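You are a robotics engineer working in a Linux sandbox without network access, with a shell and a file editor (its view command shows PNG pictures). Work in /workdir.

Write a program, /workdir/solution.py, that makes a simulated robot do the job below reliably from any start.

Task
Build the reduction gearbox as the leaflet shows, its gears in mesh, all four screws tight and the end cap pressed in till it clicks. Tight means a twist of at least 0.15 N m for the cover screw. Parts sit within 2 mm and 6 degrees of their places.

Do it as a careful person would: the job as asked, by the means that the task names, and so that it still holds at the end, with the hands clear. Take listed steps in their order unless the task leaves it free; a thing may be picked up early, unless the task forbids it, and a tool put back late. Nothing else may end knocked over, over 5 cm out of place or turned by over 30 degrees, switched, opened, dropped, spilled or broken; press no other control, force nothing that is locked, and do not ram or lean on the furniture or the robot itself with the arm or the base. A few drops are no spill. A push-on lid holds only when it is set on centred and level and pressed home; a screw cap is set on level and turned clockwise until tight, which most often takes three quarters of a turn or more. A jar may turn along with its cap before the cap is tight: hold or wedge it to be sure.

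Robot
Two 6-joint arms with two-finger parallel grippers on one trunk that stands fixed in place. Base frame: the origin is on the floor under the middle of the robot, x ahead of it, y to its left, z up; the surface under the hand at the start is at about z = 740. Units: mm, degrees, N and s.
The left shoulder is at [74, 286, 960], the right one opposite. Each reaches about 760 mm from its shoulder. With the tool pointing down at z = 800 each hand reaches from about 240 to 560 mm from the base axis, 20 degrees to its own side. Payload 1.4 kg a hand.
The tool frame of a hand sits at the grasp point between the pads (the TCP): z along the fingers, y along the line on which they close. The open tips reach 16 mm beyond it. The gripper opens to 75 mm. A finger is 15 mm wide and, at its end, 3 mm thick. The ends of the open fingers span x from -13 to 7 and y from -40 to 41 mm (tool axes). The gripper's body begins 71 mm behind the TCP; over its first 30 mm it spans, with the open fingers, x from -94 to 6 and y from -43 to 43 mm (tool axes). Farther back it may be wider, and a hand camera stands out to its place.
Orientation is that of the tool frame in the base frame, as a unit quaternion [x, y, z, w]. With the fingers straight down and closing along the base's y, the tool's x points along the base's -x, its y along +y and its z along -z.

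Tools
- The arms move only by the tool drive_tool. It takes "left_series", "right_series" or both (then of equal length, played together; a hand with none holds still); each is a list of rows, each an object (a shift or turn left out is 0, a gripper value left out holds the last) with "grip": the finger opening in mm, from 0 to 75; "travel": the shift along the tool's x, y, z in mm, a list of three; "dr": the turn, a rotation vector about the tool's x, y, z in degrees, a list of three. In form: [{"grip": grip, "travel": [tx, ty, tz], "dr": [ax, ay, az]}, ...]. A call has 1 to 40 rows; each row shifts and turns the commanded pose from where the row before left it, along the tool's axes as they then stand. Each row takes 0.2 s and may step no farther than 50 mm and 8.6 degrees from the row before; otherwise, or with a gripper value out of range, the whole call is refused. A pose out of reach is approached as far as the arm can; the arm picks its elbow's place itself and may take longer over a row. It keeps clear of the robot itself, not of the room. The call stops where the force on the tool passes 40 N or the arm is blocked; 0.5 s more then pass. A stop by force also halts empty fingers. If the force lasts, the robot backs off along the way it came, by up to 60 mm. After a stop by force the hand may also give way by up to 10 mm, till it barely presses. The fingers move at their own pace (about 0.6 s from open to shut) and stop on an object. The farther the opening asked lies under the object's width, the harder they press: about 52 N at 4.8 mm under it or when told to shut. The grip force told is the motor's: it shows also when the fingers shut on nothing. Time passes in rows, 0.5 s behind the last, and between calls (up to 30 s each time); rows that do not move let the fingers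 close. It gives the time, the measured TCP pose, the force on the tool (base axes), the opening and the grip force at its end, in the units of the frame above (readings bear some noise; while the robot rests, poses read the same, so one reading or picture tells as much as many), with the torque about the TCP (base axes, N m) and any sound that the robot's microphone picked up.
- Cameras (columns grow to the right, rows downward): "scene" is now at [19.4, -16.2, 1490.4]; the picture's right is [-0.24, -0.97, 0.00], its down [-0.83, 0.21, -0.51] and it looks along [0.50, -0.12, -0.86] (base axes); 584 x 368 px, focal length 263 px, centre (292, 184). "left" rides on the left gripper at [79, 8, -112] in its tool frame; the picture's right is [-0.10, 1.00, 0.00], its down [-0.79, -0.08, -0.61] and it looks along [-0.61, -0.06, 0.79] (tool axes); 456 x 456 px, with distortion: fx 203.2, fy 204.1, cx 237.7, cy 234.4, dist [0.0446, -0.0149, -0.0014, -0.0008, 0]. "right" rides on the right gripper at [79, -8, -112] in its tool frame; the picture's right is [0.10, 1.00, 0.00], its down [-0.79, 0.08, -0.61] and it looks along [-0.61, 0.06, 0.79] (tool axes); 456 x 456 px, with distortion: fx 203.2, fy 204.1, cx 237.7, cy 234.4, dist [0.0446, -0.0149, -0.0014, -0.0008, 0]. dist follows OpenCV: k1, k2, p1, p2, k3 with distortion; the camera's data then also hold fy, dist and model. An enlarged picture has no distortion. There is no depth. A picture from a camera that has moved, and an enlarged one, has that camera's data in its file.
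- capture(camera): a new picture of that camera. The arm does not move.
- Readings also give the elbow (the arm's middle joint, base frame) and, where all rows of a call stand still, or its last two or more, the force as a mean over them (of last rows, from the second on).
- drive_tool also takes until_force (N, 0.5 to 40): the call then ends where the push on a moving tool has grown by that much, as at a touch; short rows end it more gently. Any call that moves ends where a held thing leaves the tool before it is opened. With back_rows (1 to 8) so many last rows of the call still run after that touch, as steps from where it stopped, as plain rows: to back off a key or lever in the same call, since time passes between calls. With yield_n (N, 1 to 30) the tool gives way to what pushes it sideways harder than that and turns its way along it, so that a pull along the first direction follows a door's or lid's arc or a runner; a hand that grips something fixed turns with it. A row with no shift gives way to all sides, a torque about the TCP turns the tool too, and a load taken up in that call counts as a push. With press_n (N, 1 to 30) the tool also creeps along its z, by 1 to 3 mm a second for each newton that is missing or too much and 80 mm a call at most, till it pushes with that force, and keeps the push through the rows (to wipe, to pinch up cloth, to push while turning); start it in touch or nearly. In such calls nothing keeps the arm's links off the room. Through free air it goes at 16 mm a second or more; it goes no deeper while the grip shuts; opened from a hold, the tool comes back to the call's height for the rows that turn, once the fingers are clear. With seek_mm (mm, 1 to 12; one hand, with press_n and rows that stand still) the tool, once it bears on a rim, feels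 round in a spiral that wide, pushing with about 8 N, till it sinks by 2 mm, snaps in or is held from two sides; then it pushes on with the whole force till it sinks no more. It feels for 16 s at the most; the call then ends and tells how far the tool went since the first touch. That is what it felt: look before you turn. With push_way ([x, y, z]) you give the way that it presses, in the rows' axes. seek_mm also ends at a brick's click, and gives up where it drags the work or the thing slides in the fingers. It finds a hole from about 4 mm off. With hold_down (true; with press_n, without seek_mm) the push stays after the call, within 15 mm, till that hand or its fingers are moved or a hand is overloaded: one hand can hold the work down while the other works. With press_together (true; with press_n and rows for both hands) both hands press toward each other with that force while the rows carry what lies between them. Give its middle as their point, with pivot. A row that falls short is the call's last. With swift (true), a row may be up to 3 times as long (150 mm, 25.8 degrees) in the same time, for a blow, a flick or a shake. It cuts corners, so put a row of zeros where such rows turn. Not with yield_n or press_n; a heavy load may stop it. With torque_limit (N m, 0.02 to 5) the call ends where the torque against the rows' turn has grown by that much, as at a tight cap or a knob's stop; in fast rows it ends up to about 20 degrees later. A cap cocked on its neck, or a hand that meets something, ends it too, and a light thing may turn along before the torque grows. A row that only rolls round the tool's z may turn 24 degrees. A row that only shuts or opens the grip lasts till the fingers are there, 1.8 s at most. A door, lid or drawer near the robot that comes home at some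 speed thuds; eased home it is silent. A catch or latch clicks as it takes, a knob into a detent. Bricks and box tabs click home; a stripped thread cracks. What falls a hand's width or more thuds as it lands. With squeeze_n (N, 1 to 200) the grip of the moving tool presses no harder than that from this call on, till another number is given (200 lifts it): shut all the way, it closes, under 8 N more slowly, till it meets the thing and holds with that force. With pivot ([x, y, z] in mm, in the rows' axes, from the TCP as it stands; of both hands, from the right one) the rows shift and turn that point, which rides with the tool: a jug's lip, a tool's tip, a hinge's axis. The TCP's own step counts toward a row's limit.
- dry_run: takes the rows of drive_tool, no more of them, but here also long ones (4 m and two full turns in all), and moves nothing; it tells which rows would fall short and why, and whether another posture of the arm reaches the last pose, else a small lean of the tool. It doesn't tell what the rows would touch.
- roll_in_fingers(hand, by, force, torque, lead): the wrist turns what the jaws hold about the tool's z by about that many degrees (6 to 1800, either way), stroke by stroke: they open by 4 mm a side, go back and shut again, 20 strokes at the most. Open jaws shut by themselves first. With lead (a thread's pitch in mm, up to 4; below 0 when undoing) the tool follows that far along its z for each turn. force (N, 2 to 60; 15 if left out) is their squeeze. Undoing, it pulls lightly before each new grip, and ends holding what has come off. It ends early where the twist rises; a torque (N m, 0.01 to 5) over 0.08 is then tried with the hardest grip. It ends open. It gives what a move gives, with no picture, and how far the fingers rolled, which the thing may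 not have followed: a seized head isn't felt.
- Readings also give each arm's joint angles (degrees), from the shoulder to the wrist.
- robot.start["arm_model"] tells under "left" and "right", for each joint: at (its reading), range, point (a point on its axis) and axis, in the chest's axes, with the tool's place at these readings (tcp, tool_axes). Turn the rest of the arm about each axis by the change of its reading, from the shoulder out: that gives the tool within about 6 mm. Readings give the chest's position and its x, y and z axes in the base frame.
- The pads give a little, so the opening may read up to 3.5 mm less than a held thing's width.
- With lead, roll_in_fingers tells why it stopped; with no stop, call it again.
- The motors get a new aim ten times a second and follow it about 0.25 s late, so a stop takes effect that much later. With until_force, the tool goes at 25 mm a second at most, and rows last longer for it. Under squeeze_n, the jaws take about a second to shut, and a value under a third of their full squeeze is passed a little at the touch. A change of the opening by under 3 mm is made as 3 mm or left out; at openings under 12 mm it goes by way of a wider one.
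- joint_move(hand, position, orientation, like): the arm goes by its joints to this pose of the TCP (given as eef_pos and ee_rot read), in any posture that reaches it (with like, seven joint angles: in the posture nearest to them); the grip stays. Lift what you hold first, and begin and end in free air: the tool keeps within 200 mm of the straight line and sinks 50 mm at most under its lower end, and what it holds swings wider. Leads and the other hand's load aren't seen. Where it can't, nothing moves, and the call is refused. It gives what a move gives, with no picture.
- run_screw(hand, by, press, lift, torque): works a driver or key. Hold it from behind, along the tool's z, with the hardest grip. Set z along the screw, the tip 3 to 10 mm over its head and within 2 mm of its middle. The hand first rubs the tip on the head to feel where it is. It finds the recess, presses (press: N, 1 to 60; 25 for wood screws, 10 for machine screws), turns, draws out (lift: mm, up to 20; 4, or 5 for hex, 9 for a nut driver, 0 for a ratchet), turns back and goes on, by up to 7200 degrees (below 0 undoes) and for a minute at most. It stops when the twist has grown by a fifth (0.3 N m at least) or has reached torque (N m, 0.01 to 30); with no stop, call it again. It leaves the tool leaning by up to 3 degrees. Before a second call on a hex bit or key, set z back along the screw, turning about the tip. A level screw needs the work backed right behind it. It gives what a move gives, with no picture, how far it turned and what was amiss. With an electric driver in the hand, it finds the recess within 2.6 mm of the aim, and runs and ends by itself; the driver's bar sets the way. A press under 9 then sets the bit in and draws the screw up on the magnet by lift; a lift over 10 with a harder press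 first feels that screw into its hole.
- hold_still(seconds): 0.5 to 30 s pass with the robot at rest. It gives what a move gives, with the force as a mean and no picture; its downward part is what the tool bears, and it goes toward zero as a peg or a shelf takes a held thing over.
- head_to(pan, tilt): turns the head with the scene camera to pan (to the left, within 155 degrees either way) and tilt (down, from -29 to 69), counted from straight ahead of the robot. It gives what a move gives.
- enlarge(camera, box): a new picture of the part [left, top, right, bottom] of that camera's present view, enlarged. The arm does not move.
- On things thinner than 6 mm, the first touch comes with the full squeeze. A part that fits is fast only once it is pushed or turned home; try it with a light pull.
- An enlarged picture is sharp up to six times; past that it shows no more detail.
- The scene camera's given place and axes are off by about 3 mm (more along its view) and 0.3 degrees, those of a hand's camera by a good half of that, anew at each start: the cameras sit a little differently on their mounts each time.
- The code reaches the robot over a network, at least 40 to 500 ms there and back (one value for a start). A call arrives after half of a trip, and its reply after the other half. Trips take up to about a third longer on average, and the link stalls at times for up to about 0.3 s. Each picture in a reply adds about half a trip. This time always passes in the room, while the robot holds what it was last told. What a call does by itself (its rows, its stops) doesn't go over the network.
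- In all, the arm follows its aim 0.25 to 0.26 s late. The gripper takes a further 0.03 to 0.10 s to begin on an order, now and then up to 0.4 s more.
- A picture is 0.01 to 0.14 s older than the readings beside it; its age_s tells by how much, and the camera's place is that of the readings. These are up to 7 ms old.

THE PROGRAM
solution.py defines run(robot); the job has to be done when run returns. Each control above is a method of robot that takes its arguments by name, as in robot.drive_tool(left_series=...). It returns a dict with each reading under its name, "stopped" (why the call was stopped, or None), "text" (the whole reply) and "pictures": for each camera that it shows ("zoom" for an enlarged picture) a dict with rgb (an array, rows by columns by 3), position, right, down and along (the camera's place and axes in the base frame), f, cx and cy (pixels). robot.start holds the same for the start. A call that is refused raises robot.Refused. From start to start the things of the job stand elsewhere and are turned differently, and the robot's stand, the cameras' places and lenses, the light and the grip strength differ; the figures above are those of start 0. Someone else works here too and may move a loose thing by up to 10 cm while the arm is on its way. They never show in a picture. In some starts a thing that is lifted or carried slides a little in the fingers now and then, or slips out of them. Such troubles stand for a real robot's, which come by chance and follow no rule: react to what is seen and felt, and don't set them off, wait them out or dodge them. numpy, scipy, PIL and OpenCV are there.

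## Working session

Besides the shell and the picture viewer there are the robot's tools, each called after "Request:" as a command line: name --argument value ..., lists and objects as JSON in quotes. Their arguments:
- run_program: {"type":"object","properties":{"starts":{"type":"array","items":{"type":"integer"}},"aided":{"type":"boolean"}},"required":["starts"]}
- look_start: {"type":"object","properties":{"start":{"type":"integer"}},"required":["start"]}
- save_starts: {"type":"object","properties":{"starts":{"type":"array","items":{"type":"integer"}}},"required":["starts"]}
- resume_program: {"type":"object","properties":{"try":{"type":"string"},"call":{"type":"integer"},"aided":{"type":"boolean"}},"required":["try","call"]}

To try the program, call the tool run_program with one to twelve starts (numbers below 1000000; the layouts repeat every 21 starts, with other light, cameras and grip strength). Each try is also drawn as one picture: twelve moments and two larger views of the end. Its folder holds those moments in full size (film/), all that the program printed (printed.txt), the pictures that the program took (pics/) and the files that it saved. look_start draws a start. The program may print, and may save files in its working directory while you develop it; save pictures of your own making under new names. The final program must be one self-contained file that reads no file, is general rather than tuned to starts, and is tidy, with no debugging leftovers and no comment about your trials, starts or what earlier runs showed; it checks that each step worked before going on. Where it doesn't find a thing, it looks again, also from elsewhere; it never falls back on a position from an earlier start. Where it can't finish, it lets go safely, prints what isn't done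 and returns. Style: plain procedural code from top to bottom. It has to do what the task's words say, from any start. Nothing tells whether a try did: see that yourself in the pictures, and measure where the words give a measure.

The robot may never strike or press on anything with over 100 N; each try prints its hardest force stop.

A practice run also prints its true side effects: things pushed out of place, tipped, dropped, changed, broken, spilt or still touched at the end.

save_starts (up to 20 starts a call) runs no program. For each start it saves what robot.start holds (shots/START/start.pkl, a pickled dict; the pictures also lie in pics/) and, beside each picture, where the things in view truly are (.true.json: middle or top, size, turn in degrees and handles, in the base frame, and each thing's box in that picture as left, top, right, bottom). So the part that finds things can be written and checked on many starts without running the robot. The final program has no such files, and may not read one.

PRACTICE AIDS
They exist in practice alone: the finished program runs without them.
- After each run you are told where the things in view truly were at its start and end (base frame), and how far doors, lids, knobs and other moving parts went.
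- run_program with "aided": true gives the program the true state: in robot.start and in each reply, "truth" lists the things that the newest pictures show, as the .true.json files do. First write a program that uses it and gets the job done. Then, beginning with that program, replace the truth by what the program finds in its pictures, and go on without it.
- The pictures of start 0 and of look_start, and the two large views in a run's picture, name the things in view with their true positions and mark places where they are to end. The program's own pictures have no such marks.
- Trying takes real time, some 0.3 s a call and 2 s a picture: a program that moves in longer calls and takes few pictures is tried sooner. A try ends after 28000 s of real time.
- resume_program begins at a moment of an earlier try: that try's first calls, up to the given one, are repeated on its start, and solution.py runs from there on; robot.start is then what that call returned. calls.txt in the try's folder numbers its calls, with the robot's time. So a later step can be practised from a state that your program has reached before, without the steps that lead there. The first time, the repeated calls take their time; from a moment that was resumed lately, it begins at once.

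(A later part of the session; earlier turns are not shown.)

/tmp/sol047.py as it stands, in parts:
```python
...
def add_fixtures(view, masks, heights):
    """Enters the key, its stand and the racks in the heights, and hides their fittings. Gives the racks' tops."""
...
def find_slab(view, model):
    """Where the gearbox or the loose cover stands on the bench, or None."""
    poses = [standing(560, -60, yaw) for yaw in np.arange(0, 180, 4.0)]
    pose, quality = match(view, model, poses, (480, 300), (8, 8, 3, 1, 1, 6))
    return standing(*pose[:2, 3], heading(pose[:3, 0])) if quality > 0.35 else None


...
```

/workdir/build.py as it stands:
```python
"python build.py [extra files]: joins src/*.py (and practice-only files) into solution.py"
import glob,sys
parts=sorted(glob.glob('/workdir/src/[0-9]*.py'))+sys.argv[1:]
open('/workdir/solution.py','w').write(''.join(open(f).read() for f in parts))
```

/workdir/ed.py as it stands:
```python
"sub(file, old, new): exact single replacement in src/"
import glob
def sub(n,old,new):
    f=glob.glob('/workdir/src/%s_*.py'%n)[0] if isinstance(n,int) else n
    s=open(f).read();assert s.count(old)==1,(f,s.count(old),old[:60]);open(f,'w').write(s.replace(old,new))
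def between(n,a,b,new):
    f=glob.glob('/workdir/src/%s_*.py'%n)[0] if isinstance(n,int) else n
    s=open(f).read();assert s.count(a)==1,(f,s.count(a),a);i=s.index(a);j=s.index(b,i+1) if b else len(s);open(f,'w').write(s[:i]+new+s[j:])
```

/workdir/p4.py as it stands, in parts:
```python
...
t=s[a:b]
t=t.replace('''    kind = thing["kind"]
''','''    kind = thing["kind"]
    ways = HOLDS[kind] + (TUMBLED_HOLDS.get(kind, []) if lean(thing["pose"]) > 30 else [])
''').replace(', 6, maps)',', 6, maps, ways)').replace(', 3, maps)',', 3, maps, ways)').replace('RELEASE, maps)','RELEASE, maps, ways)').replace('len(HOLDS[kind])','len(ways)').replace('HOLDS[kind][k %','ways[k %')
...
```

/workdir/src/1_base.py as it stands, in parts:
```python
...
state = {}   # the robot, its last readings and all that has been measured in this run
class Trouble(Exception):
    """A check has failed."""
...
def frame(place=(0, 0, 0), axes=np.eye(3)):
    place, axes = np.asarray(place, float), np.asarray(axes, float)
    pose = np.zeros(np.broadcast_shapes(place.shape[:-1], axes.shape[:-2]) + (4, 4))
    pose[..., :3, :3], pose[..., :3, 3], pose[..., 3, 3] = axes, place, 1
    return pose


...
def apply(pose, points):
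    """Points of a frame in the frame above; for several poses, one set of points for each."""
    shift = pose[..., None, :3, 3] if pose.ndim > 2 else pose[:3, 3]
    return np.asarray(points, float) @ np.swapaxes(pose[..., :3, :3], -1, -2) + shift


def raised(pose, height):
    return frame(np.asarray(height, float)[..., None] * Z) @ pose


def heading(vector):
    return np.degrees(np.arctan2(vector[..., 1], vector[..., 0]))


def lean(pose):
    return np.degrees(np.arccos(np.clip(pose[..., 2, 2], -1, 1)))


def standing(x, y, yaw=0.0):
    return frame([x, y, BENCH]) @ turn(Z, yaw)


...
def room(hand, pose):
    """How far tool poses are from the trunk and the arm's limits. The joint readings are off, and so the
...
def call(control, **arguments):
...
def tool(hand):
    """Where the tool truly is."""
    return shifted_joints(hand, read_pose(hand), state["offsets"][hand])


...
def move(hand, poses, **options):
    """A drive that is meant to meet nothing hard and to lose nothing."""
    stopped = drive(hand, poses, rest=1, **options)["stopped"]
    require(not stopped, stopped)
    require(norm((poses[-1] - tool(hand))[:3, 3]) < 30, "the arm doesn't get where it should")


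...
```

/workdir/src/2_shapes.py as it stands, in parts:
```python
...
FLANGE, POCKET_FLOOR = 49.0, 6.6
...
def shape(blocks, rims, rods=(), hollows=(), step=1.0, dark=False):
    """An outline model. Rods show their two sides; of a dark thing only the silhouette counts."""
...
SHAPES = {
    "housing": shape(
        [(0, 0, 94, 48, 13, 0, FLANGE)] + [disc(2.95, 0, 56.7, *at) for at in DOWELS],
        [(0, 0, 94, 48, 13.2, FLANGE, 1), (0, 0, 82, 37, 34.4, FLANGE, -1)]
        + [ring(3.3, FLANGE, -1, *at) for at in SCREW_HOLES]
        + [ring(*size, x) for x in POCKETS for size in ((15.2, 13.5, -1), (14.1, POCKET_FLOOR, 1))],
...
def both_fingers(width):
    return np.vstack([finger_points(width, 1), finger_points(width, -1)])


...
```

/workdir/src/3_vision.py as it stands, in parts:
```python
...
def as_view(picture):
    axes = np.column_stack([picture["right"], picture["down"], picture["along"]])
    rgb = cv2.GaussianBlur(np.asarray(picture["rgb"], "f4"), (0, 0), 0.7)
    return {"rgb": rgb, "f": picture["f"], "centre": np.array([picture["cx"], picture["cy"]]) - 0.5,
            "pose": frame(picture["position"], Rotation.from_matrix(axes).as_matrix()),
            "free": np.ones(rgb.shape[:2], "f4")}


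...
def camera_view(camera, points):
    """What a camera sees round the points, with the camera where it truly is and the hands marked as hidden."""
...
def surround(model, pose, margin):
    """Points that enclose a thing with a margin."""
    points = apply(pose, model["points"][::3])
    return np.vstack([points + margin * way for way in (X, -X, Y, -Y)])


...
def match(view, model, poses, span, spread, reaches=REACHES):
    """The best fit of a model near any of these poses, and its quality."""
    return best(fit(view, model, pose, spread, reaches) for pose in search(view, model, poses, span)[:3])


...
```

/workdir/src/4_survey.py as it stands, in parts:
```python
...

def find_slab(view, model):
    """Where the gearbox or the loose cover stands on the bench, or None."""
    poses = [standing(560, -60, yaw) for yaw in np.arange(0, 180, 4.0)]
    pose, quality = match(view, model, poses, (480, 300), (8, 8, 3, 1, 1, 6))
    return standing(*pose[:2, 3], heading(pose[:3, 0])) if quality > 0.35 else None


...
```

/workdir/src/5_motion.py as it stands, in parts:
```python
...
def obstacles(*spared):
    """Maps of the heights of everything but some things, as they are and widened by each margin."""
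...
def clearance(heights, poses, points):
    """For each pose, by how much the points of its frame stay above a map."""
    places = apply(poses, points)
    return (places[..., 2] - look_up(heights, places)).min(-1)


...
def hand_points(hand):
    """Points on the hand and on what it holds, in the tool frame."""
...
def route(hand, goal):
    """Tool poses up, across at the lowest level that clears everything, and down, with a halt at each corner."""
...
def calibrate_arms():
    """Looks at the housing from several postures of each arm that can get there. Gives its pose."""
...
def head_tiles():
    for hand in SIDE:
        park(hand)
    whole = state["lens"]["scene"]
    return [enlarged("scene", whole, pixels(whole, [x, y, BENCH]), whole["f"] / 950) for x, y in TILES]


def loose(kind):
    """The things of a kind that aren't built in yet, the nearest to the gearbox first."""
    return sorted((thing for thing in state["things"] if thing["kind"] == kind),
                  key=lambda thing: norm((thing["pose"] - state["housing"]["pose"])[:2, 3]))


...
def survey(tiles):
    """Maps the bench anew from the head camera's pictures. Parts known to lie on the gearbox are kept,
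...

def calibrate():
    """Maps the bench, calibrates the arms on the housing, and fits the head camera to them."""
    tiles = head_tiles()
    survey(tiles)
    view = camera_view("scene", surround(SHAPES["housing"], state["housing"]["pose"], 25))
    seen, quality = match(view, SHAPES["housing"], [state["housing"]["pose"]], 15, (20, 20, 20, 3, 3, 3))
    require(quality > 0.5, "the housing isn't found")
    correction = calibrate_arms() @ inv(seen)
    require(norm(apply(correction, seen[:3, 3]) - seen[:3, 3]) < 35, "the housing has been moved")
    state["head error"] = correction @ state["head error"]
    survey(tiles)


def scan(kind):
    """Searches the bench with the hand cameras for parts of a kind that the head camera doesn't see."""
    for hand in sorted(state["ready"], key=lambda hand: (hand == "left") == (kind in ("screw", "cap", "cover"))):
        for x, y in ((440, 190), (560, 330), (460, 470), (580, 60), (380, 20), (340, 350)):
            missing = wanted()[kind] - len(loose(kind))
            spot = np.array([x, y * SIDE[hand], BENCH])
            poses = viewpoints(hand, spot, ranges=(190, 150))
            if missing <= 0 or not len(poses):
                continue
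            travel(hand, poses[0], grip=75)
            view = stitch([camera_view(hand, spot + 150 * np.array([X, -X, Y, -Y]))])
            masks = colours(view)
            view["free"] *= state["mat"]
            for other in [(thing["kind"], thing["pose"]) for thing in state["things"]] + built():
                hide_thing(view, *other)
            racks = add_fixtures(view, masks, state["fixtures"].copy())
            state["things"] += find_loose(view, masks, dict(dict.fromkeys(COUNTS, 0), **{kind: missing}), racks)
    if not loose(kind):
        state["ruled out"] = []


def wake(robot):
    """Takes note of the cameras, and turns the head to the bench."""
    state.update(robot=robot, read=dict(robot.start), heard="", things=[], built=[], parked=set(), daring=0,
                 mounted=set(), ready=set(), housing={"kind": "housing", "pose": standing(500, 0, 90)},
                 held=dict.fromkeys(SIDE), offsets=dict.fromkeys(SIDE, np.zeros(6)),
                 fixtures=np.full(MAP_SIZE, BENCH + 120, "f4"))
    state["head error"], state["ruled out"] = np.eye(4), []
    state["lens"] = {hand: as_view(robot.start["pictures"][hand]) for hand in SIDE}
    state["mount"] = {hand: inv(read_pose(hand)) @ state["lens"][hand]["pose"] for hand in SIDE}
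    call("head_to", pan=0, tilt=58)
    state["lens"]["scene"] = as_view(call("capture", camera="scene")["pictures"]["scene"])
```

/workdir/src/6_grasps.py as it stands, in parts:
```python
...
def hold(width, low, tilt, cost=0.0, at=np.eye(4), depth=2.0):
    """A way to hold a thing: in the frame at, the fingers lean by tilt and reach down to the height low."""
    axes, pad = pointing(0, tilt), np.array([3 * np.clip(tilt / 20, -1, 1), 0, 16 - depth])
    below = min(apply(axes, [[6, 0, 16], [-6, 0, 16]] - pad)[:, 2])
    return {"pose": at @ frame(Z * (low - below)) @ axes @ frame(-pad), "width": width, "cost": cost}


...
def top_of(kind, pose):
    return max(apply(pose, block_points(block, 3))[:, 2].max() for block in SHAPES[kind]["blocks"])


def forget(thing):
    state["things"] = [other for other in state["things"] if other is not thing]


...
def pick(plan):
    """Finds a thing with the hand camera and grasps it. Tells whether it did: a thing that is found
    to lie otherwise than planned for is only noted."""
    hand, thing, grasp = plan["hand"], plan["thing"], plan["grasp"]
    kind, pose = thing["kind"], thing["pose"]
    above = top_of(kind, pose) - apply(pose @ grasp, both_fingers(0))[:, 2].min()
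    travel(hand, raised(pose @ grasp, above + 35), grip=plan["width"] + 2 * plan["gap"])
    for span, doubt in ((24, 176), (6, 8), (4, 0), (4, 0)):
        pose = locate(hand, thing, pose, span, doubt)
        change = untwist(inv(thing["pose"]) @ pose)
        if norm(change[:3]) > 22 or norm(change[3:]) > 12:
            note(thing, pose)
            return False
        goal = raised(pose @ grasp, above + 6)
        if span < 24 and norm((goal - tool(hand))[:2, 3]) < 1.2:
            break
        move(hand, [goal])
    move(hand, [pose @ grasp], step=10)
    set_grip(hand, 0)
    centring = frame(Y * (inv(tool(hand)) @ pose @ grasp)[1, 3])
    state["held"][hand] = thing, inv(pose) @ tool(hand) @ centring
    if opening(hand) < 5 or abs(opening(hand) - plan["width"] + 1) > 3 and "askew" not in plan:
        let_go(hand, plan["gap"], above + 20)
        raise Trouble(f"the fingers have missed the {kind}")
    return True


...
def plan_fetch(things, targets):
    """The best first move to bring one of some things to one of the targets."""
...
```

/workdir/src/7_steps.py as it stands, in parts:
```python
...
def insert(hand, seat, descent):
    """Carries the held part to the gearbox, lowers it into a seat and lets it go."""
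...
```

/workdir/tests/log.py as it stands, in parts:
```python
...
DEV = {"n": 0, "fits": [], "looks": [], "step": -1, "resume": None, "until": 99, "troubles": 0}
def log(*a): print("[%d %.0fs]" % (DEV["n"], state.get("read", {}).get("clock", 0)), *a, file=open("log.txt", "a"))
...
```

View /workdir/v/a.png

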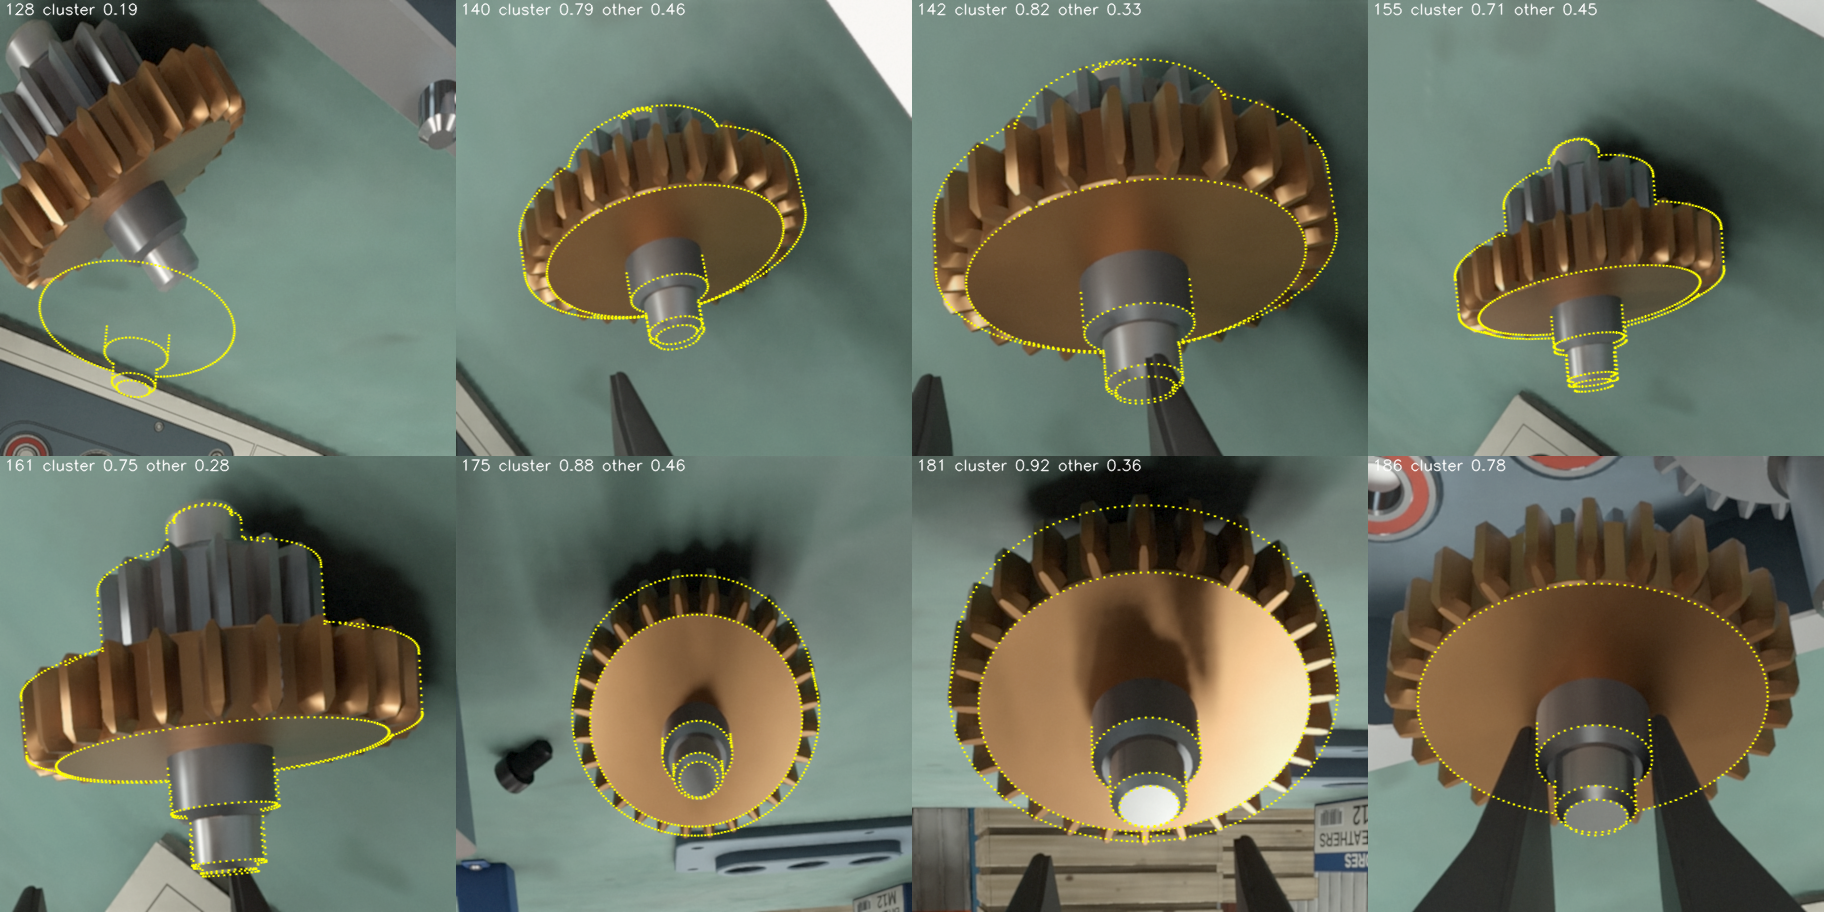

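```bash
cd /workdir && cat > /tmp/fix.py <<'EOF'
import sys
sys.path.insert(0, '/workdir')
from ed import sub, between
sub(1, '''def heading(vector):''', '''def backed(pose, height):
    """A tool pose raised with no shift along its closing line, so that the fingers pass beside what they hold."""
    up = Z - pose[2, 1] * pose[:3, 1]
    return frame(height * up / up[2]) @ pose


def heading(vector):''')
sub(6, 'goal = raised(pose @ grasp, above + 6)', 'goal = backed(pose @ grasp, above + 6)')
sub(4, '''def find_slab(view, model):
    """Where the gearbox or the loose cover stands on the bench, or None."""
    poses = [standing(560, -60, yaw) for yaw in np.arange(0, 180, 4.0)]
    pose, quality = match(view, model, poses, (480, 300), (8, 8, 3, 1, 1, 6))
''', '''def find_slab(view, model, middle=(560, -60), span=(480, 300)):
    """Where the gearbox or the loose cover stands within a span of a point on the bench, or None."""
    poses = [standing(*middle, yaw) for yaw in np.arange(0, 180, 4.0)]
    pose, quality = match(view, model, poses, span, (8, 8, 3, 1, 1, 6))
''')
between(5, 'def calibrate():', '    correction = calibrate_arms()', '''def sight_housing():
    """Maps the bench, with the head turned another way if need be. Gives the pictures and the housing's pose."""
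    for pan in (0, -15, 15):
        call("head_to", pan=pan, tilt=58)
        state["lens"]["scene"] = as_view(call("capture", camera="scene")["pictures"]["scene"])
        tiles = head_tiles()
        survey(tiles)
        view = camera_view("scene", surround(SHAPES["housing"], state["housing"]["pose"], 25))
        seen, quality = match(view, SHAPES["housing"], [state["housing"]["pose"]], 15, (20, 20, 20, 3, 3, 3))
        if quality > 0.5:
            return tiles, seen
    raise Trouble("the housing isn't found")


def calibrate():
    """Maps the bench, calibrates the arms on the housing, and fits the head camera to them."""
    tiles, seen = sight_housing()
''')
sub(5, '''    """Takes note of the cameras, and turns the head to the bench."""''', '''    """Starts the state of a run, and takes note of the hand cameras."""''')
sub(5, '''    call("head_to", pan=0, tilt=58)
    state["lens"]["scene"] = as_view(call("capture", camera="scene")["pictures"]["scene"])
''' , '') if False else None
s=open('/workdir/src/5_motion.py').read()
tail='''    call("head_to", pan=0, tilt=58)
    state["lens"]["scene"] = as_view(call("capture", camera="scene")["pictures"]["scene"])
'''
assert s.endswith(tail); open('/workdir/src/5_motion.py','w').write(s[:-len(tail)])
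sub(5, '''            racks = add_fixtures(view, masks, state["fixtures"].copy())
''', '''            pose = find_slab(view, SHAPES["cover"], spot[:2], 160) if kind == "cover" else None
            state["things"] += [] if pose is None else [{"kind": "cover", "pose": pose}]
            racks = add_fixtures(view, masks, state["fixtures"].copy())
''')
EOF
python /tmp/fix.py && sed -n '/^def sight_housing/,$p' src/5_motion.py; grep -n "find_slab" src/*.py tests/*.py
```

```text
def sight_housing():
    """Maps the bench, with the head turned another way if need be. Gives the pictures and the housing's pose."""
    for pan in (0, -15, 15):
        call("head_to", pan=pan, tilt=58)
        state["lens"]["scene"] = as_view(call("capture", camera="scene")["pictures"]["scene"])
        tiles = head_tiles()
        survey(tiles)
        view = camera_view("scene", surround(SHAPES["housing"], state["housing"]["pose"], 25))
        seen, quality = match(view, SHAPES["housing"], [state["housing"]["pose"]], 15, (20, 20, 20, 3, 3, 3))
        if quality > 0.5:
            return tiles, seen
    raise Trouble("the housing isn't found")


def calibrate():
    """Maps the bench, calibrates the arms on the housing, and fits the head camera to them."""
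    tiles, seen = sight_housing()
    correction = calibrate_arms() @ inv(seen)
    require(norm(apply(correction, seen[:3, 3]) - seen[:3, 3]) < 35, "the housing has been moved")
    state["head error"] = correction @ state["head error"]
    survey(tiles)


def scan(kind):
    """Searches the bench with the hand cameras for parts of a kind that the head camera doesn't see."""
    for hand in sorted(state["ready"], key=lambda hand: (hand == "left") == (kind in ("screw", "cap", "cover"))):
        for x, y in ((440, 190), (560, 330), (460, 470), (580, 60), (380, 20), (340, 350)):
            missing = wanted()[kind] - len(loose(kind))
            spot = np.array([x, y * SIDE[hand], BENCH])
            poses = viewpoints(hand, spot, ranges=(190, 150))
            if missing <= 0 or not len(poses):
                continue
            travel(hand, poses[0], grip=75)
            view = stitch([camera_view(hand, spot + 150 * np.array([X, -X, Y, -Y]))])
            masks = colours(view)
            view["free"] *= state["mat"]
            for other in [(thing["kind"], thing["pose"]) for thing in state["things"]] + built():
                hide_thing(view, *other)
            pose = find_slab(view, SHAPES["cover"], spot[:2], 160) if kind == "cover" else None
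            state["things"] += [] if pose is None else [{"kind": "cover", "pose": pose}]
            racks = add_fixtures(view, masks, state["fixtures"].copy())
            state["things"] += find_loose(view, masks, dict(dict.fromkeys(COUNTS, 0), **{kind: missing}), racks)
    if not loose(kind):
        state["ruled out"] = []


def wake(robot):
    """Starts the state of a run, and takes note of the hand cameras."""
    state.update(robot=robot, read=dict(robot.start), heard="", things=[], built=[], parked=set(), daring=0,
                 mounted=set(), ready=set(), housing={"kind": "housing", "pose": standing(500, 0, 90)},
                 held=dict.fromkeys(SIDE), offsets=dict.fromkeys(SIDE, np.zeros(6)),
                 fixtures=np.full(MAP_SIZE, BENCH + 120, "f4"))
    state["head error"], state["ruled out"] = np.eye(4), []
    state["lens"] = {hand: as_view(robot.start["pictures"][hand]) for hand in SIDE}
    state["mount"] = {hand: inv(read_pose(hand)) @ state["lens"][hand]["pose"] for hand in SIDE}
src/4_survey.py:142:def find_slab(view, model, middle=(560, -60), span=(480, 300)):
src/5_motion.py:206:    pose = None if covered else find_slab(view, gearbox_shape())
src/5_motion.py:213:    pose = find_slab(view, SHAPES["cover"]) if missing["cover"] else None
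src/5_motion.py:271:            pose = find_slab(view, SHAPES["cover"], spot[:2], 160) if kind == "cover" else None
```

```bash
cd /workdir && grep -h "==== STEP [578]" runs/053_start{191,182,188,189}/log.txt; cat > tests/e.py <<'EOF'


DEV["resume"] = ("053_start191", 7)
@wrap
def _find_slab(old, view, model, *a):
    r = old(view, model, *a)
    cv2.imwrite("slab%d.png" % DEV["n"], (view["rgb"][..., ::-1] * (0.4 + 0.6 * view["free"][..., None])).astype("u1"))
    log("slab", a, None if r is None else (r[:2, 3], heading(r[:3, 0]))); return r
def run(robot):
    wake(robot)
    log(loose("cover")[0]["pose"][:2, 3], heading(loose("cover")[0]["pose"][:3, 0]))
    forget(loose("cover")[0]); scan("cover")
    print(open("log.txt").read())
EOF
python build.py tests/log.py tests/e.py
```

```text
[125 189s] ==== STEP 5 cluster
[250 428s] ==== STEP 7 cover
[281 483s] ==== STEP 8 bearing
[150 212s] ==== STEP 5 cluster
[204 271s] ==== STEP 7 cover
[264 366s] ==== STEP 8 bearing
[127 185s] ==== STEP 5 cluster
[188 262s] ==== STEP 7 cover
[216 304s] ==== STEP 8 bearing
[202 328s] ==== STEP 5 cluster
[265 404s] ==== STEP 7 cover
[292 449s] ==== STEP 8 bearing
```

Request:
resume_program --try "053_start191" --call 250

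```text
start 191: the program ran to its end; ended at 450 s after 5 calls; force stops 0; side effects: none; picture: runs/055_start191/film.png
truly, at the start (base frame, mm): gearbox housing middle [499.0, 4.0, 769.0], turned -90.0 degrees; sealed bearing middle [356.0, -37.0, 744.0], turned -177.0 degrees; sealed bearing middle [471.0, 348.0, 744.0], turned 59.0 degrees; sealed bearing middle [603.0, 122.0, 744.0], turned -168.0 degrees; sealed bearing middle [413.0, 320.0, 744.0], turned 167.0 degrees; sealed bearing middle [456.0, 142.0, 744.0], turned -127.0 degrees; sealed bearing middle [388.0, 78.0, 744.0], turned 67.0 degrees; output shaft middle [394.0, 400.0, 780.0], turned 21.0 degrees; cluster gear shaft middle [612.0, -16.0, 768.0], turned -22.0 degrees; input pinion shaft middle [427.0, 246.0, 780.0], turned 84.0 degrees; gearbox cover middle [719.0, -311.0, 749.0], turned -176.0 degrees; end cap middle [470.0, -126.0, 746.0], turned -100.0 degrees; cover screw middle [556.0, -136.0, 745.0], turned -12.0 degrees; cover screw middle [400.0, -228.0, 756.0], turned -90.0 degrees; cover screw middle [400.0, -272.0, 756.0], turned -90.0 degrees; cover screw middle [330.0, -384.0, 745.0], turned -168.0 degrees
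truly, at the end (base frame, mm): gearbox housing middle [499.0, 4.0, 769.0], turned -90.0 degrees; sealed bearing middle [499.0, 49.0, 751.0], turned -160.0 degrees; sealed bearing middle [471.0, 348.0, 744.0], turned 59.0 degrees; sealed bearing middle [603.0, 122.0, 744.0], turned -168.0 degrees; sealed bearing middle [413.0, 320.0, 744.0], turned 167.0 degrees; sealed bearing middle [499.0, 4.0, 751.0], turned -144.0 degrees; sealed bearing middle [500.0, -41.0, 751.0], turned 53.0 degrees; output shaft middle [499.0, 49.0, 788.0], turned -21.0 degrees; cluster gear shaft middle [499.0, 4.0, 776.0], turned 37.0 degrees; input pinion shaft middle [500.0, -41.0, 788.0], turned 64.0 degrees; gearbox cover middle [719.0, -311.0, 749.0], turned -176.0 degrees; end cap middle [470.0, -126.0, 746.0], turned -100.0 degrees; cover screw middle [556.0, -136.0, 745.0], turned -12.0 degrees; cover screw middle [400.0, -228.0, 756.0], turned -90.0 degrees; cover screw middle [400.0, -272.0, 756.0], turned -90.0 degrees; cover screw middle [330.0, -384.0, 745.0], turned -168.0 degrees
[250 429s] [ 722.15 -305.74] 4.222004394041943
[250 429s]  SCAN cover
[253 443s] slab (array([ 440., -190.]), 160) None
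[255 449s] slab (array([ 560., -330.]), 160) (array([ 722.57, -307.09]), np.float64(4.012756481848527))
[255 449s]  scanned [array([ 723., -307.,  740.])]
```

```bash
cd /workdir && cat > tests/e.py <<'EOF'


DEV["resume"] = ("053_start191", 5); DEV["until"] = 5
@wrap
def _wake(old, robot):
    old(robot); state["parked"] = set(); survey(head_tiles())
EOF
python build.py tests/log.py tests/e.py
```

```text
(no output)
```

Request:
resume_program --try "053_start191" --call 131

```text
start 191: the program ran to its end; ended at 286 s after 37 calls; force stops 0; side effects: none; picture: runs/056_start191/film.png
truly, at the start (base frame, mm): gearbox housing middle [499.0, 4.0, 769.0], turned -90.0 degrees; sealed bearing middle [356.0, -37.0, 744.0], turned -177.0 degrees; sealed bearing middle [471.0, 348.0, 744.0], turned 59.0 degrees; sealed bearing middle [603.0, 122.0, 744.0], turned -168.0 degrees; sealed bearing middle [413.0, 320.0, 744.0], turned 167.0 degrees; sealed bearing middle [456.0, 142.0, 744.0], turned -127.0 degrees; sealed bearing middle [388.0, 78.0, 744.0], turned 67.0 degrees; output shaft middle [394.0, 400.0, 780.0], turned 21.0 degrees; cluster gear shaft middle [612.0, -16.0, 768.0], turned -22.0 degrees; input pinion shaft middle [427.0, 246.0, 780.0], turned 84.0 degrees; gearbox cover middle [719.0, -311.0, 749.0], turned -176.0 degrees; end cap middle [470.0, -126.0, 746.0], turned -100.0 degrees; cover screw middle [556.0, -136.0, 745.0], turned -12.0 degrees; cover screw middle [400.0, -228.0, 756.0], turned -90.0 degrees; cover screw middle [400.0, -272.0, 756.0], turned -90.0 degrees; cover screw middle [330.0, -384.0, 745.0], turned -168.0 degrees
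truly, at the end (base frame, mm): gearbox housing middle [499.0, 4.0, 769.0], turned -90.0 degrees; sealed bearing middle [499.0, 49.0, 751.0], turned -160.0 degrees; sealed bearing middle [471.0, 348.0, 744.0], turned 59.0 degrees; sealed bearing middle [603.0, 122.0, 744.0], turned -168.0 degrees; sealed bearing middle [413.0, 320.0, 744.0], turned 167.0 degrees; sealed bearing middle [500.0, 4.0, 751.0], turned -142.0 degrees; sealed bearing middle [500.0, -41.0, 751.0], turned 52.0 degrees; output shaft middle [500.0, 49.0, 788.0], turned -19.0 degrees; cluster gear shaft middle [500.0, 4.0, 776.0], turned -69.0 degrees; input pinion shaft middle [427.0, 246.0, 780.0], turned 84.0 degrees; gearbox cover middle [719.0, -311.0, 749.0], turned -176.0 degrees; end cap middle [470.0, -126.0, 746.0], turned -100.0 degrees; cover screw middle [400.0, -228.0, 756.0], turned -90.0 degrees; cover screw middle [400.0, -272.0, 756.0], turned -90.0 degrees; cover screw middle [330.0, -384.0, 745.0], turned -168.0 degrees
Stopped because enough. Not done: input pinion, cover, cover bearing, cover bearing, cover bearing, screw, screw, screw, screw, end cap.
```

```bash
cd /workdir && cut -c1-220 runs/056_start191/log.txt | head -70
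```

```text
[133 217s]  SURVEY 13s yaw 90.4 hou[501   7] cov[ 722 -306] bea[602 126] bea[411 323] bea[468 351] clu[610 -45]L46 cap[ 472 -123] pin[425 249] scr[ 558 -133]L77 scr[ 335 -384]L78 scr[ 404 -271] scr[ 404 -227]
[133 217s] ==== STEP 5 cluster
[133 217s]  plan cluster [609. -65. 747.] lean 46 left cost 3.39 final w 17.1 gap 6 tilts 1 35 1.4s
[133 217s]  PICK cluster left
[135 241s]    look l cluster q 0.59 [ 0.4 -3.8 -1.5 -1.4  3.6 -0. ]
[137 250s]    look l cluster q 0.84 [ 0.1 -0.3 -1.3  0.6 -0.4 -5.2]
[139 252s]    look l cluster q 0.82 [ 1.4  0.   0.5 -0.  -0.1 -0. ]
[141 256s]   picked 16.1 49.7 [-0.9  0.  -3.   0.4  0.2  0.2]
[143 260s]    look l cluster q 0.73 [-0.6  4.6 -1.8  2.4 -3.  -0. ]
[144 260s]    look l gearbox q 0.96 [-0.7  0.2  0.9  0.1  0.3 -0. ]
[145 260s]    look l gearbox q 0.95 [-0.3 -0.1  0.9  0.1  0.4 -0.1]
[147 263s]    look l gearbox q 0.92 [ 0.8 -1.2  0.6 -0.3  0.5  0. ]
[147 263s]   aligned 62 [-1.58  0.44 60.39] lean 0.9
[148 263s]    look l gearbox q 0.94 [-0.4 -0.   0.6 -0.2  0.5  0. ]
[150 267s]    look l gearbox q 0.93 [-0.2  0.1  1.  -0.1  0.2  0.5]
[152 268s]    look l gearbox q 0.93 [-1.   0.9  1.3  0.1  0.2 -0.2]
[154 270s]    look l gearbox q 0.94 [ 0.1 -0.4  1.3 -0.2  0.2  0.1]
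[154 270s]   aligned 16 [-0.21  0.54 14.85] lean 0.5
[155 273s]   sink 7 ok [-0.55  0.63  6.76] lean 0.5 [2.2, -1.3, -3.1]
[156 274s]   sink 3 ok [-0.8  -0.35  3.15] lean 0.1 [-1.3, 0.9, -2.3]
[157 275s]   sink -1 ok [ 1.29 -0.5   0.15] lean 0.3 [-0.6, -0.1, -1.8]
[157 275s]   let go 16.1
[160 278s]    look l gearbox q 0.97 [ 0.7 -0.3  0.8  0.   0.3 -0.2]
[161 278s]    look l cluster q 0.85 [-0.2 -1.  -1.8  0.6 -0.   0. ]
[161 278s]   INSPECT cluster [-0.93 -1.85  6.27] lean 0.1
[162 286s] END built 5 troubles 0
```

```bash
cd /workdir && awk -F'[][ ]' '$2>=95 && $2<=118' runs/053_start191/log.txt | cut -c1-160 | grep -v "look l gearbox"; ls runs/053_start191/film; sed -n '124,129p' runs/053_start191/calls.txt; python show.py 053_191 109 111 118 124 128 130 c3 k0.8
```

```text
[95 155s]    look l bearing q 1.00 [-0.6  0.7 -5.7  0.3  0.   0. ]
[95 155s]   INSPECT bearing [45.09  0.63  6.37] lean 0.7
[95 155s] ==== STEP 4 output
[95 155s]  plan output [391. 403. 740.] lean 0 left cost 0.40 final w 11.6 gap 6 tilts 20 20 0.2s
[95 155s]  PICK output left
[97 160s]    look l output q 0.90 [-1.1  2.9 -2.6  0.4  0.4  0. ]
[99 162s]    look l output q 0.78 [-0.6 -0.8  0.6  0.1  0.   0. ]
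[101 163s]    look l output q 0.79 [ 0.1  0.2  0.1  0.  -0.  -0. ]
[103 166s]   picked 10.8 50.1 [ 0.1  0.  -1.   0.   0.   0.2]
[105 170s]    look l output q 0.81 [-0.3  0.  -0.1  0.1  0.  -0. ]
[109 173s]   aligned 62 [-0.14 -0.5  62.08] lean 0.7
[118 181s]   aligned 16 [ 0.2  -0.4  16.86] lean 0.2
00_0s.png
01_45s.png
02_93s.png
03_160s.png
04_235s.png
05_367s.png
06_519s.png
07_717s.png
08_938s.png
09_1159s.png
10_1355s.png
11_1504s.png
124 188.7 s enlarge
125 189.4 s enlarge
126 196.2 s drive_tool
127 203.9 s drive_tool
128 204.2 s enlarge
129 206.1 s hold_stillTraceback (most recent call last):
  File "/workdir/show.py", line 31, in <module>
    else: ims.append(overlay(run,int(a),k))
                     ~~~~~~~^^^^^^^^^^^^^^
  File "/workdir/show.py", line 12, in overlay
    f=files(run)[n]
      ~~~~~~~~~~^^^
KeyError: 111
```

View /workdir/v/a.png

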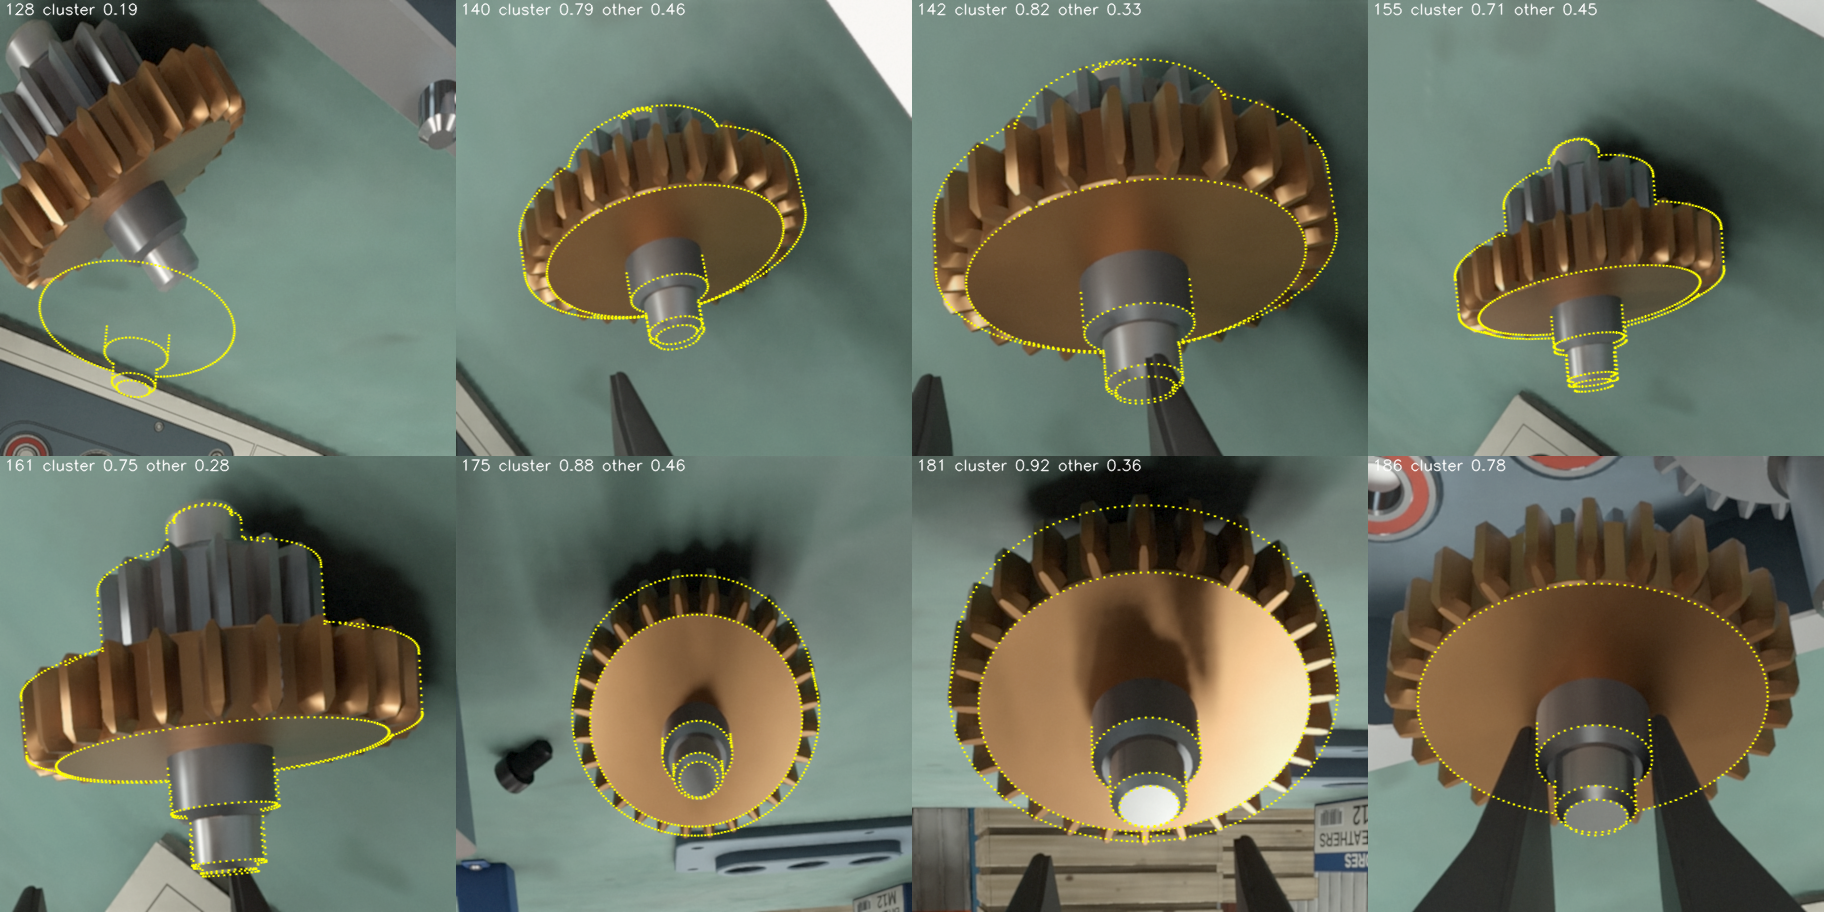

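```bash
cd /workdir && python - <<'EOF'
import cv2,numpy as np
fs=['00_0s','01_45s','02_93s','03_160s']
ims=[cv2.imread('runs/053_start191/film/%s.png'%f) for f in fs]
print(ims[0].shape)
ims=[cv2.resize(i,(800,int(800*i.shape[0]/i.shape[1]))) for i in ims]
cv2.imwrite('v/b.png',np.vstack([np.hstack(ims[:2]),np.hstack(ims[2:])]))
EOF
grep -E "SURVEY|STEP|plan" runs/053_start191/log.txt | head -14 | cut -c1-250
```

```text
(400, 640, 3)
[2 1s] ==== STEP 0
[10 11s]  SURVEY 7s yaw 89.8 hou[503   3] cov[ 720 -310] bea[603 121] bea[472 346] bea[415 318] bea[456 140] bea[389  77] bea[357 -37] clu[612 -17] out[395 398] cap[ 470 -126] pin[428 244] scr[ 400 -271] scr[ 400 -227] scr[ 556 -136]L78 scr[ 330 -382
[30 64s]  SURVEY 8s yaw 90.4 hou[500   7] cov[ 722 -306] bea[602 126] bea[467 351] bea[411 323] bea[455 145] bea[388  80] bea[357 -36] clu[613 -12] out[391 403] cap[ 472 -123] pin[425 249] scr[ 558 -133]L77 scr[ 335 -384]L78 scr[ 404 -271] scr[ 404 -
[30 64s]  SLIDE plan housing right 4.0 [500.   7.] -> [440.   7.] yaw 90 -> 90 w 11 at [ 1. 42.] tilt 20 ['bearing'] 3.8s
[30 64s] ==== STEP 1 bearing
[30 64s]  plan bearing [388.  80. 740.] lean 0 right cost 0.70 final w 28 gap 6 tilts 20 20 0.2s
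[48 97s] ==== STEP 2 bearing
[48 97s]  plan bearing [455. 145. 740.] lean 0 left cost 0.46 final w 28 gap 6 tilts 20 20 0.2s
[69 128s] ==== STEP 3 bearing
[69 128s]  plan bearing [357. -36. 740.] lean 0 left cost 0.70 final w 28 gap 6 tilts 20 20 0.3s
[95 155s] ==== STEP 4 output
[95 155s]  plan output [391. 403. 740.] lean 0 left cost 0.40 final w 11.6 gap 6 tilts 20 20 0.2s
[125 189s] ==== STEP 5 cluster
[125 189s]  plan cluster [612. -12. 740.] lean 0 right cost 1.73 final w 17.1 gap 6 tilts 42 42 0.2s
```

View /workdir/v/b.png

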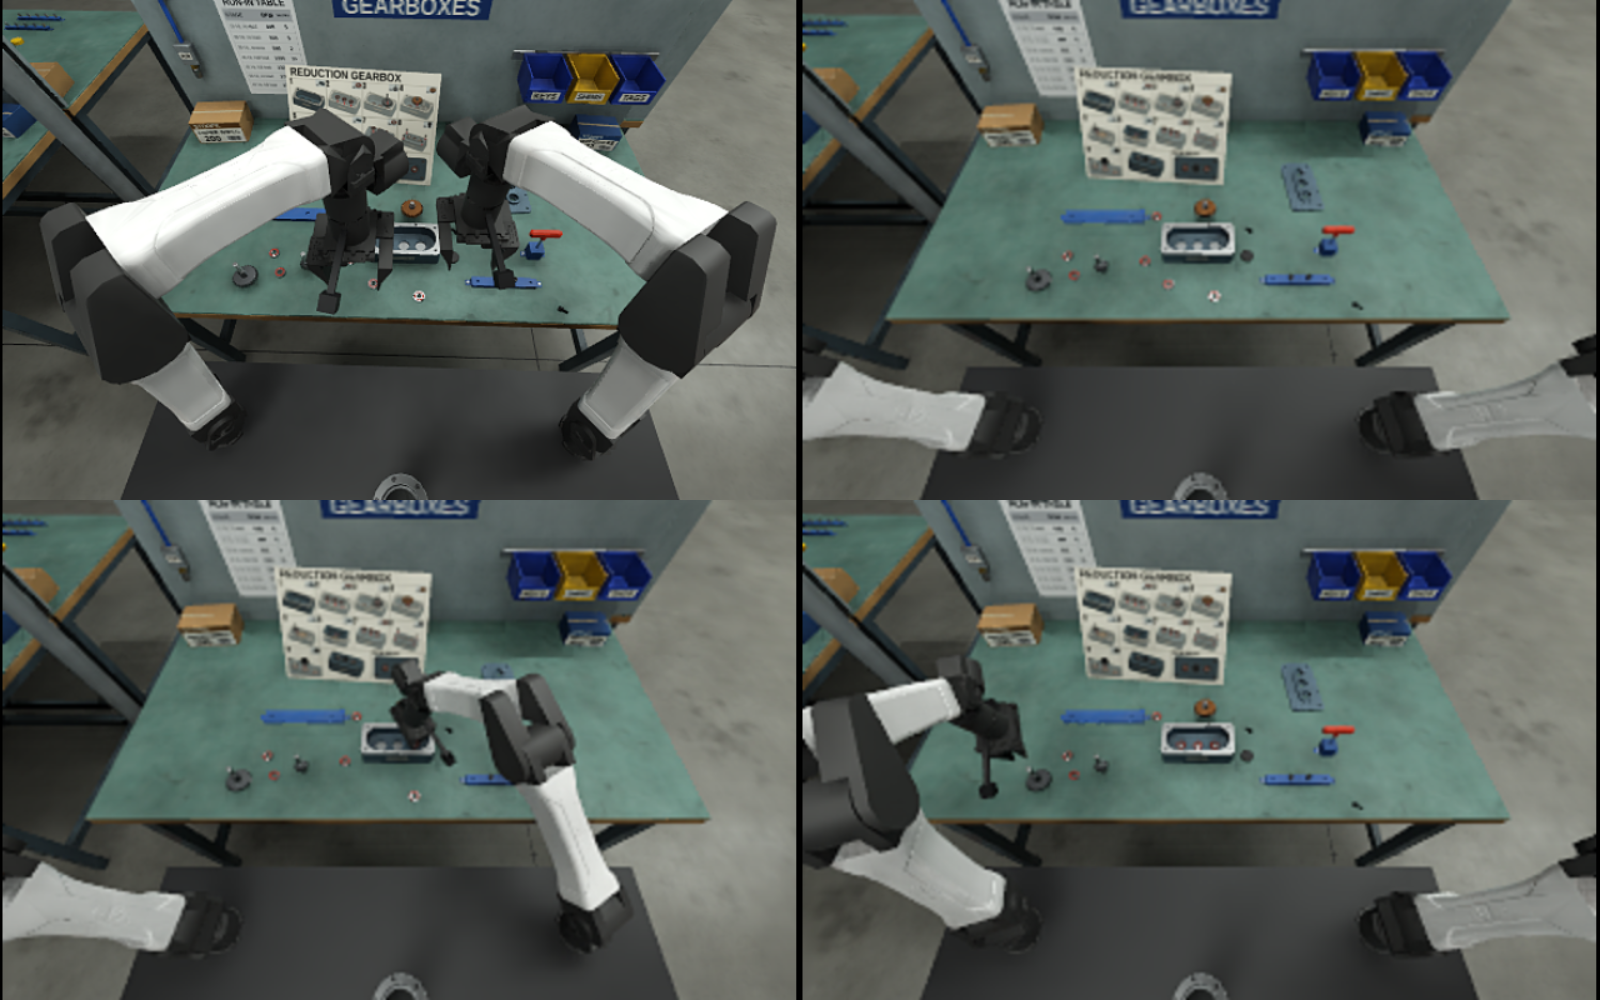

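```bash
cd /workdir && cat > tests/e.py <<'EOF'


DEV["resume"] = ("053_start191", 5)
def run(robot):
    wake(robot); state["parked"] = {"left", "right"}
    def cl(): return [(t["middle"]) for t in state["read"].get("truth", []) if "cluster" in str(t.get("name"))]
    call("capture", camera="scene"); print("before", cl())
    thing = loose("cluster")[0]
    plan = plan_fetch([thing], [state["housing"]["pose"] @ frame([0, 0, POCKET_FLOOR])])
    hand, grasp, pose = plan["hand"], plan["grasp"], thing["pose"]
    above = top_of("cluster", pose) - apply(pose @ grasp, both_fingers(0))[:, 2].min()
    goal = raised(pose @ grasp, above + 35)
    path = route(hand, goal)
    for p in path[-8:]: print(p[:3, 3].round(), "tilt %.0f" % (180 - lean(p)), "room %.0f" % room(hand, p), "clear %.0f" % clearance(obstacles()[12], p, hand_points(hand)))
    move(hand, path[:-4], grip=29, step=45); call("capture", camera="scene"); print(tool(hand)[:3, 3].round(), cl())
    for p in path[-4:]:
        move(hand, [p], step=45); call("capture", camera="scene"); print(tool(hand)[:3, 3].round(), cl())
EOF
python build.py tests/log.py tests/e.py
```

```text
(no output)
```

Request:
resume_program --try "053_start191" --call 126 --aided true

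```text
start 191: the program crashed; ended at 197 s after 1 calls; force stops 0; side effects: none; picture: runs/057_start191/film.png
truly, at the start (base frame, mm): gearbox housing middle [499.0, 4.0, 769.0], turned -90.0 degrees; sealed bearing middle [356.0, -37.0, 744.0], turned -177.0 degrees; sealed bearing middle [471.0, 348.0, 744.0], turned 59.0 degrees; sealed bearing middle [603.0, 122.0, 744.0], turned -168.0 degrees; sealed bearing middle [413.0, 320.0, 744.0], turned 167.0 degrees; sealed bearing middle [456.0, 142.0, 744.0], turned -127.0 degrees; sealed bearing middle [388.0, 78.0, 744.0], turned 67.0 degrees; output shaft middle [394.0, 400.0, 780.0], turned 21.0 degrees; cluster gear shaft middle [612.0, -16.0, 768.0], turned -22.0 degrees; input pinion shaft middle [427.0, 246.0, 780.0], turned 84.0 degrees; gearbox cover middle [719.0, -311.0, 749.0], turned -176.0 degrees; end cap middle [470.0, -126.0, 746.0], turned -100.0 degrees; cover screw middle [556.0, -136.0, 745.0], turned -12.0 degrees; cover screw middle [400.0, -228.0, 756.0], turned -90.0 degrees; cover screw middle [400.0, -272.0, 756.0], turned -90.0 degrees; cover screw middle [330.0, -384.0, 745.0], turned -168.0 degrees
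truly, at the end (base frame, mm): gearbox housing middle [499.0, 4.0, 769.0], turned -90.0 degrees; sealed bearing middle [499.0, 49.0, 751.0], turned -160.0 degrees; sealed bearing middle [471.0, 348.0, 744.0], turned 59.0 degrees; sealed bearing middle [603.0, 122.0, 744.0], turned -168.0 degrees; sealed bearing middle [413.0, 320.0, 744.0], turned 167.0 degrees; sealed bearing middle [500.0, 4.0, 751.0], turned -142.0 degrees; sealed bearing middle [500.0, -41.0, 751.0], turned 52.0 degrees; output shaft middle [499.0, 49.0, 788.0], turned -24.0 degrees; cluster gear shaft middle [612.0, -16.0, 768.0], turned -22.0 degrees; input pinion shaft middle [427.0, 246.0, 780.0], turned 84.0 degrees; gearbox cover middle [719.0, -311.0, 749.0], turned -176.0 degrees; end cap middle [470.0, -126.0, 746.0], turned -100.0 degrees; cover screw middle [400.0, -228.0, 756.0], turned -90.0 degrees; cover screw middle [400.0, -272.0, 756.0], turned -90.0 degrees; cover screw middle [330.0, -384.0, 745.0], turned -168.0 degrees
Traceback (most recent call last):
  File "solution.py", line 2167, in run
    call("capture", camera="scene"); print("before", cl())
                                                     ~~^^
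  File "solution.py", line 2166, in cl
    def cl(): return [(t["middle"]) for t in state["read"].get("truth", []) if "cluster" in str(t.get("name"))]
                       ~^^^^^^^^^^
KeyError: 'middle'
```

```bash
cd /workdir && sed -i 's/\[(t\["middle"\]) for t in/[{k: v for k, v in t.items() if "box" not in k and k not in ("name", "size")} for t in/' tests/e.py && python build.py tests/log.py tests/e.py
```

```text
(no output)
```

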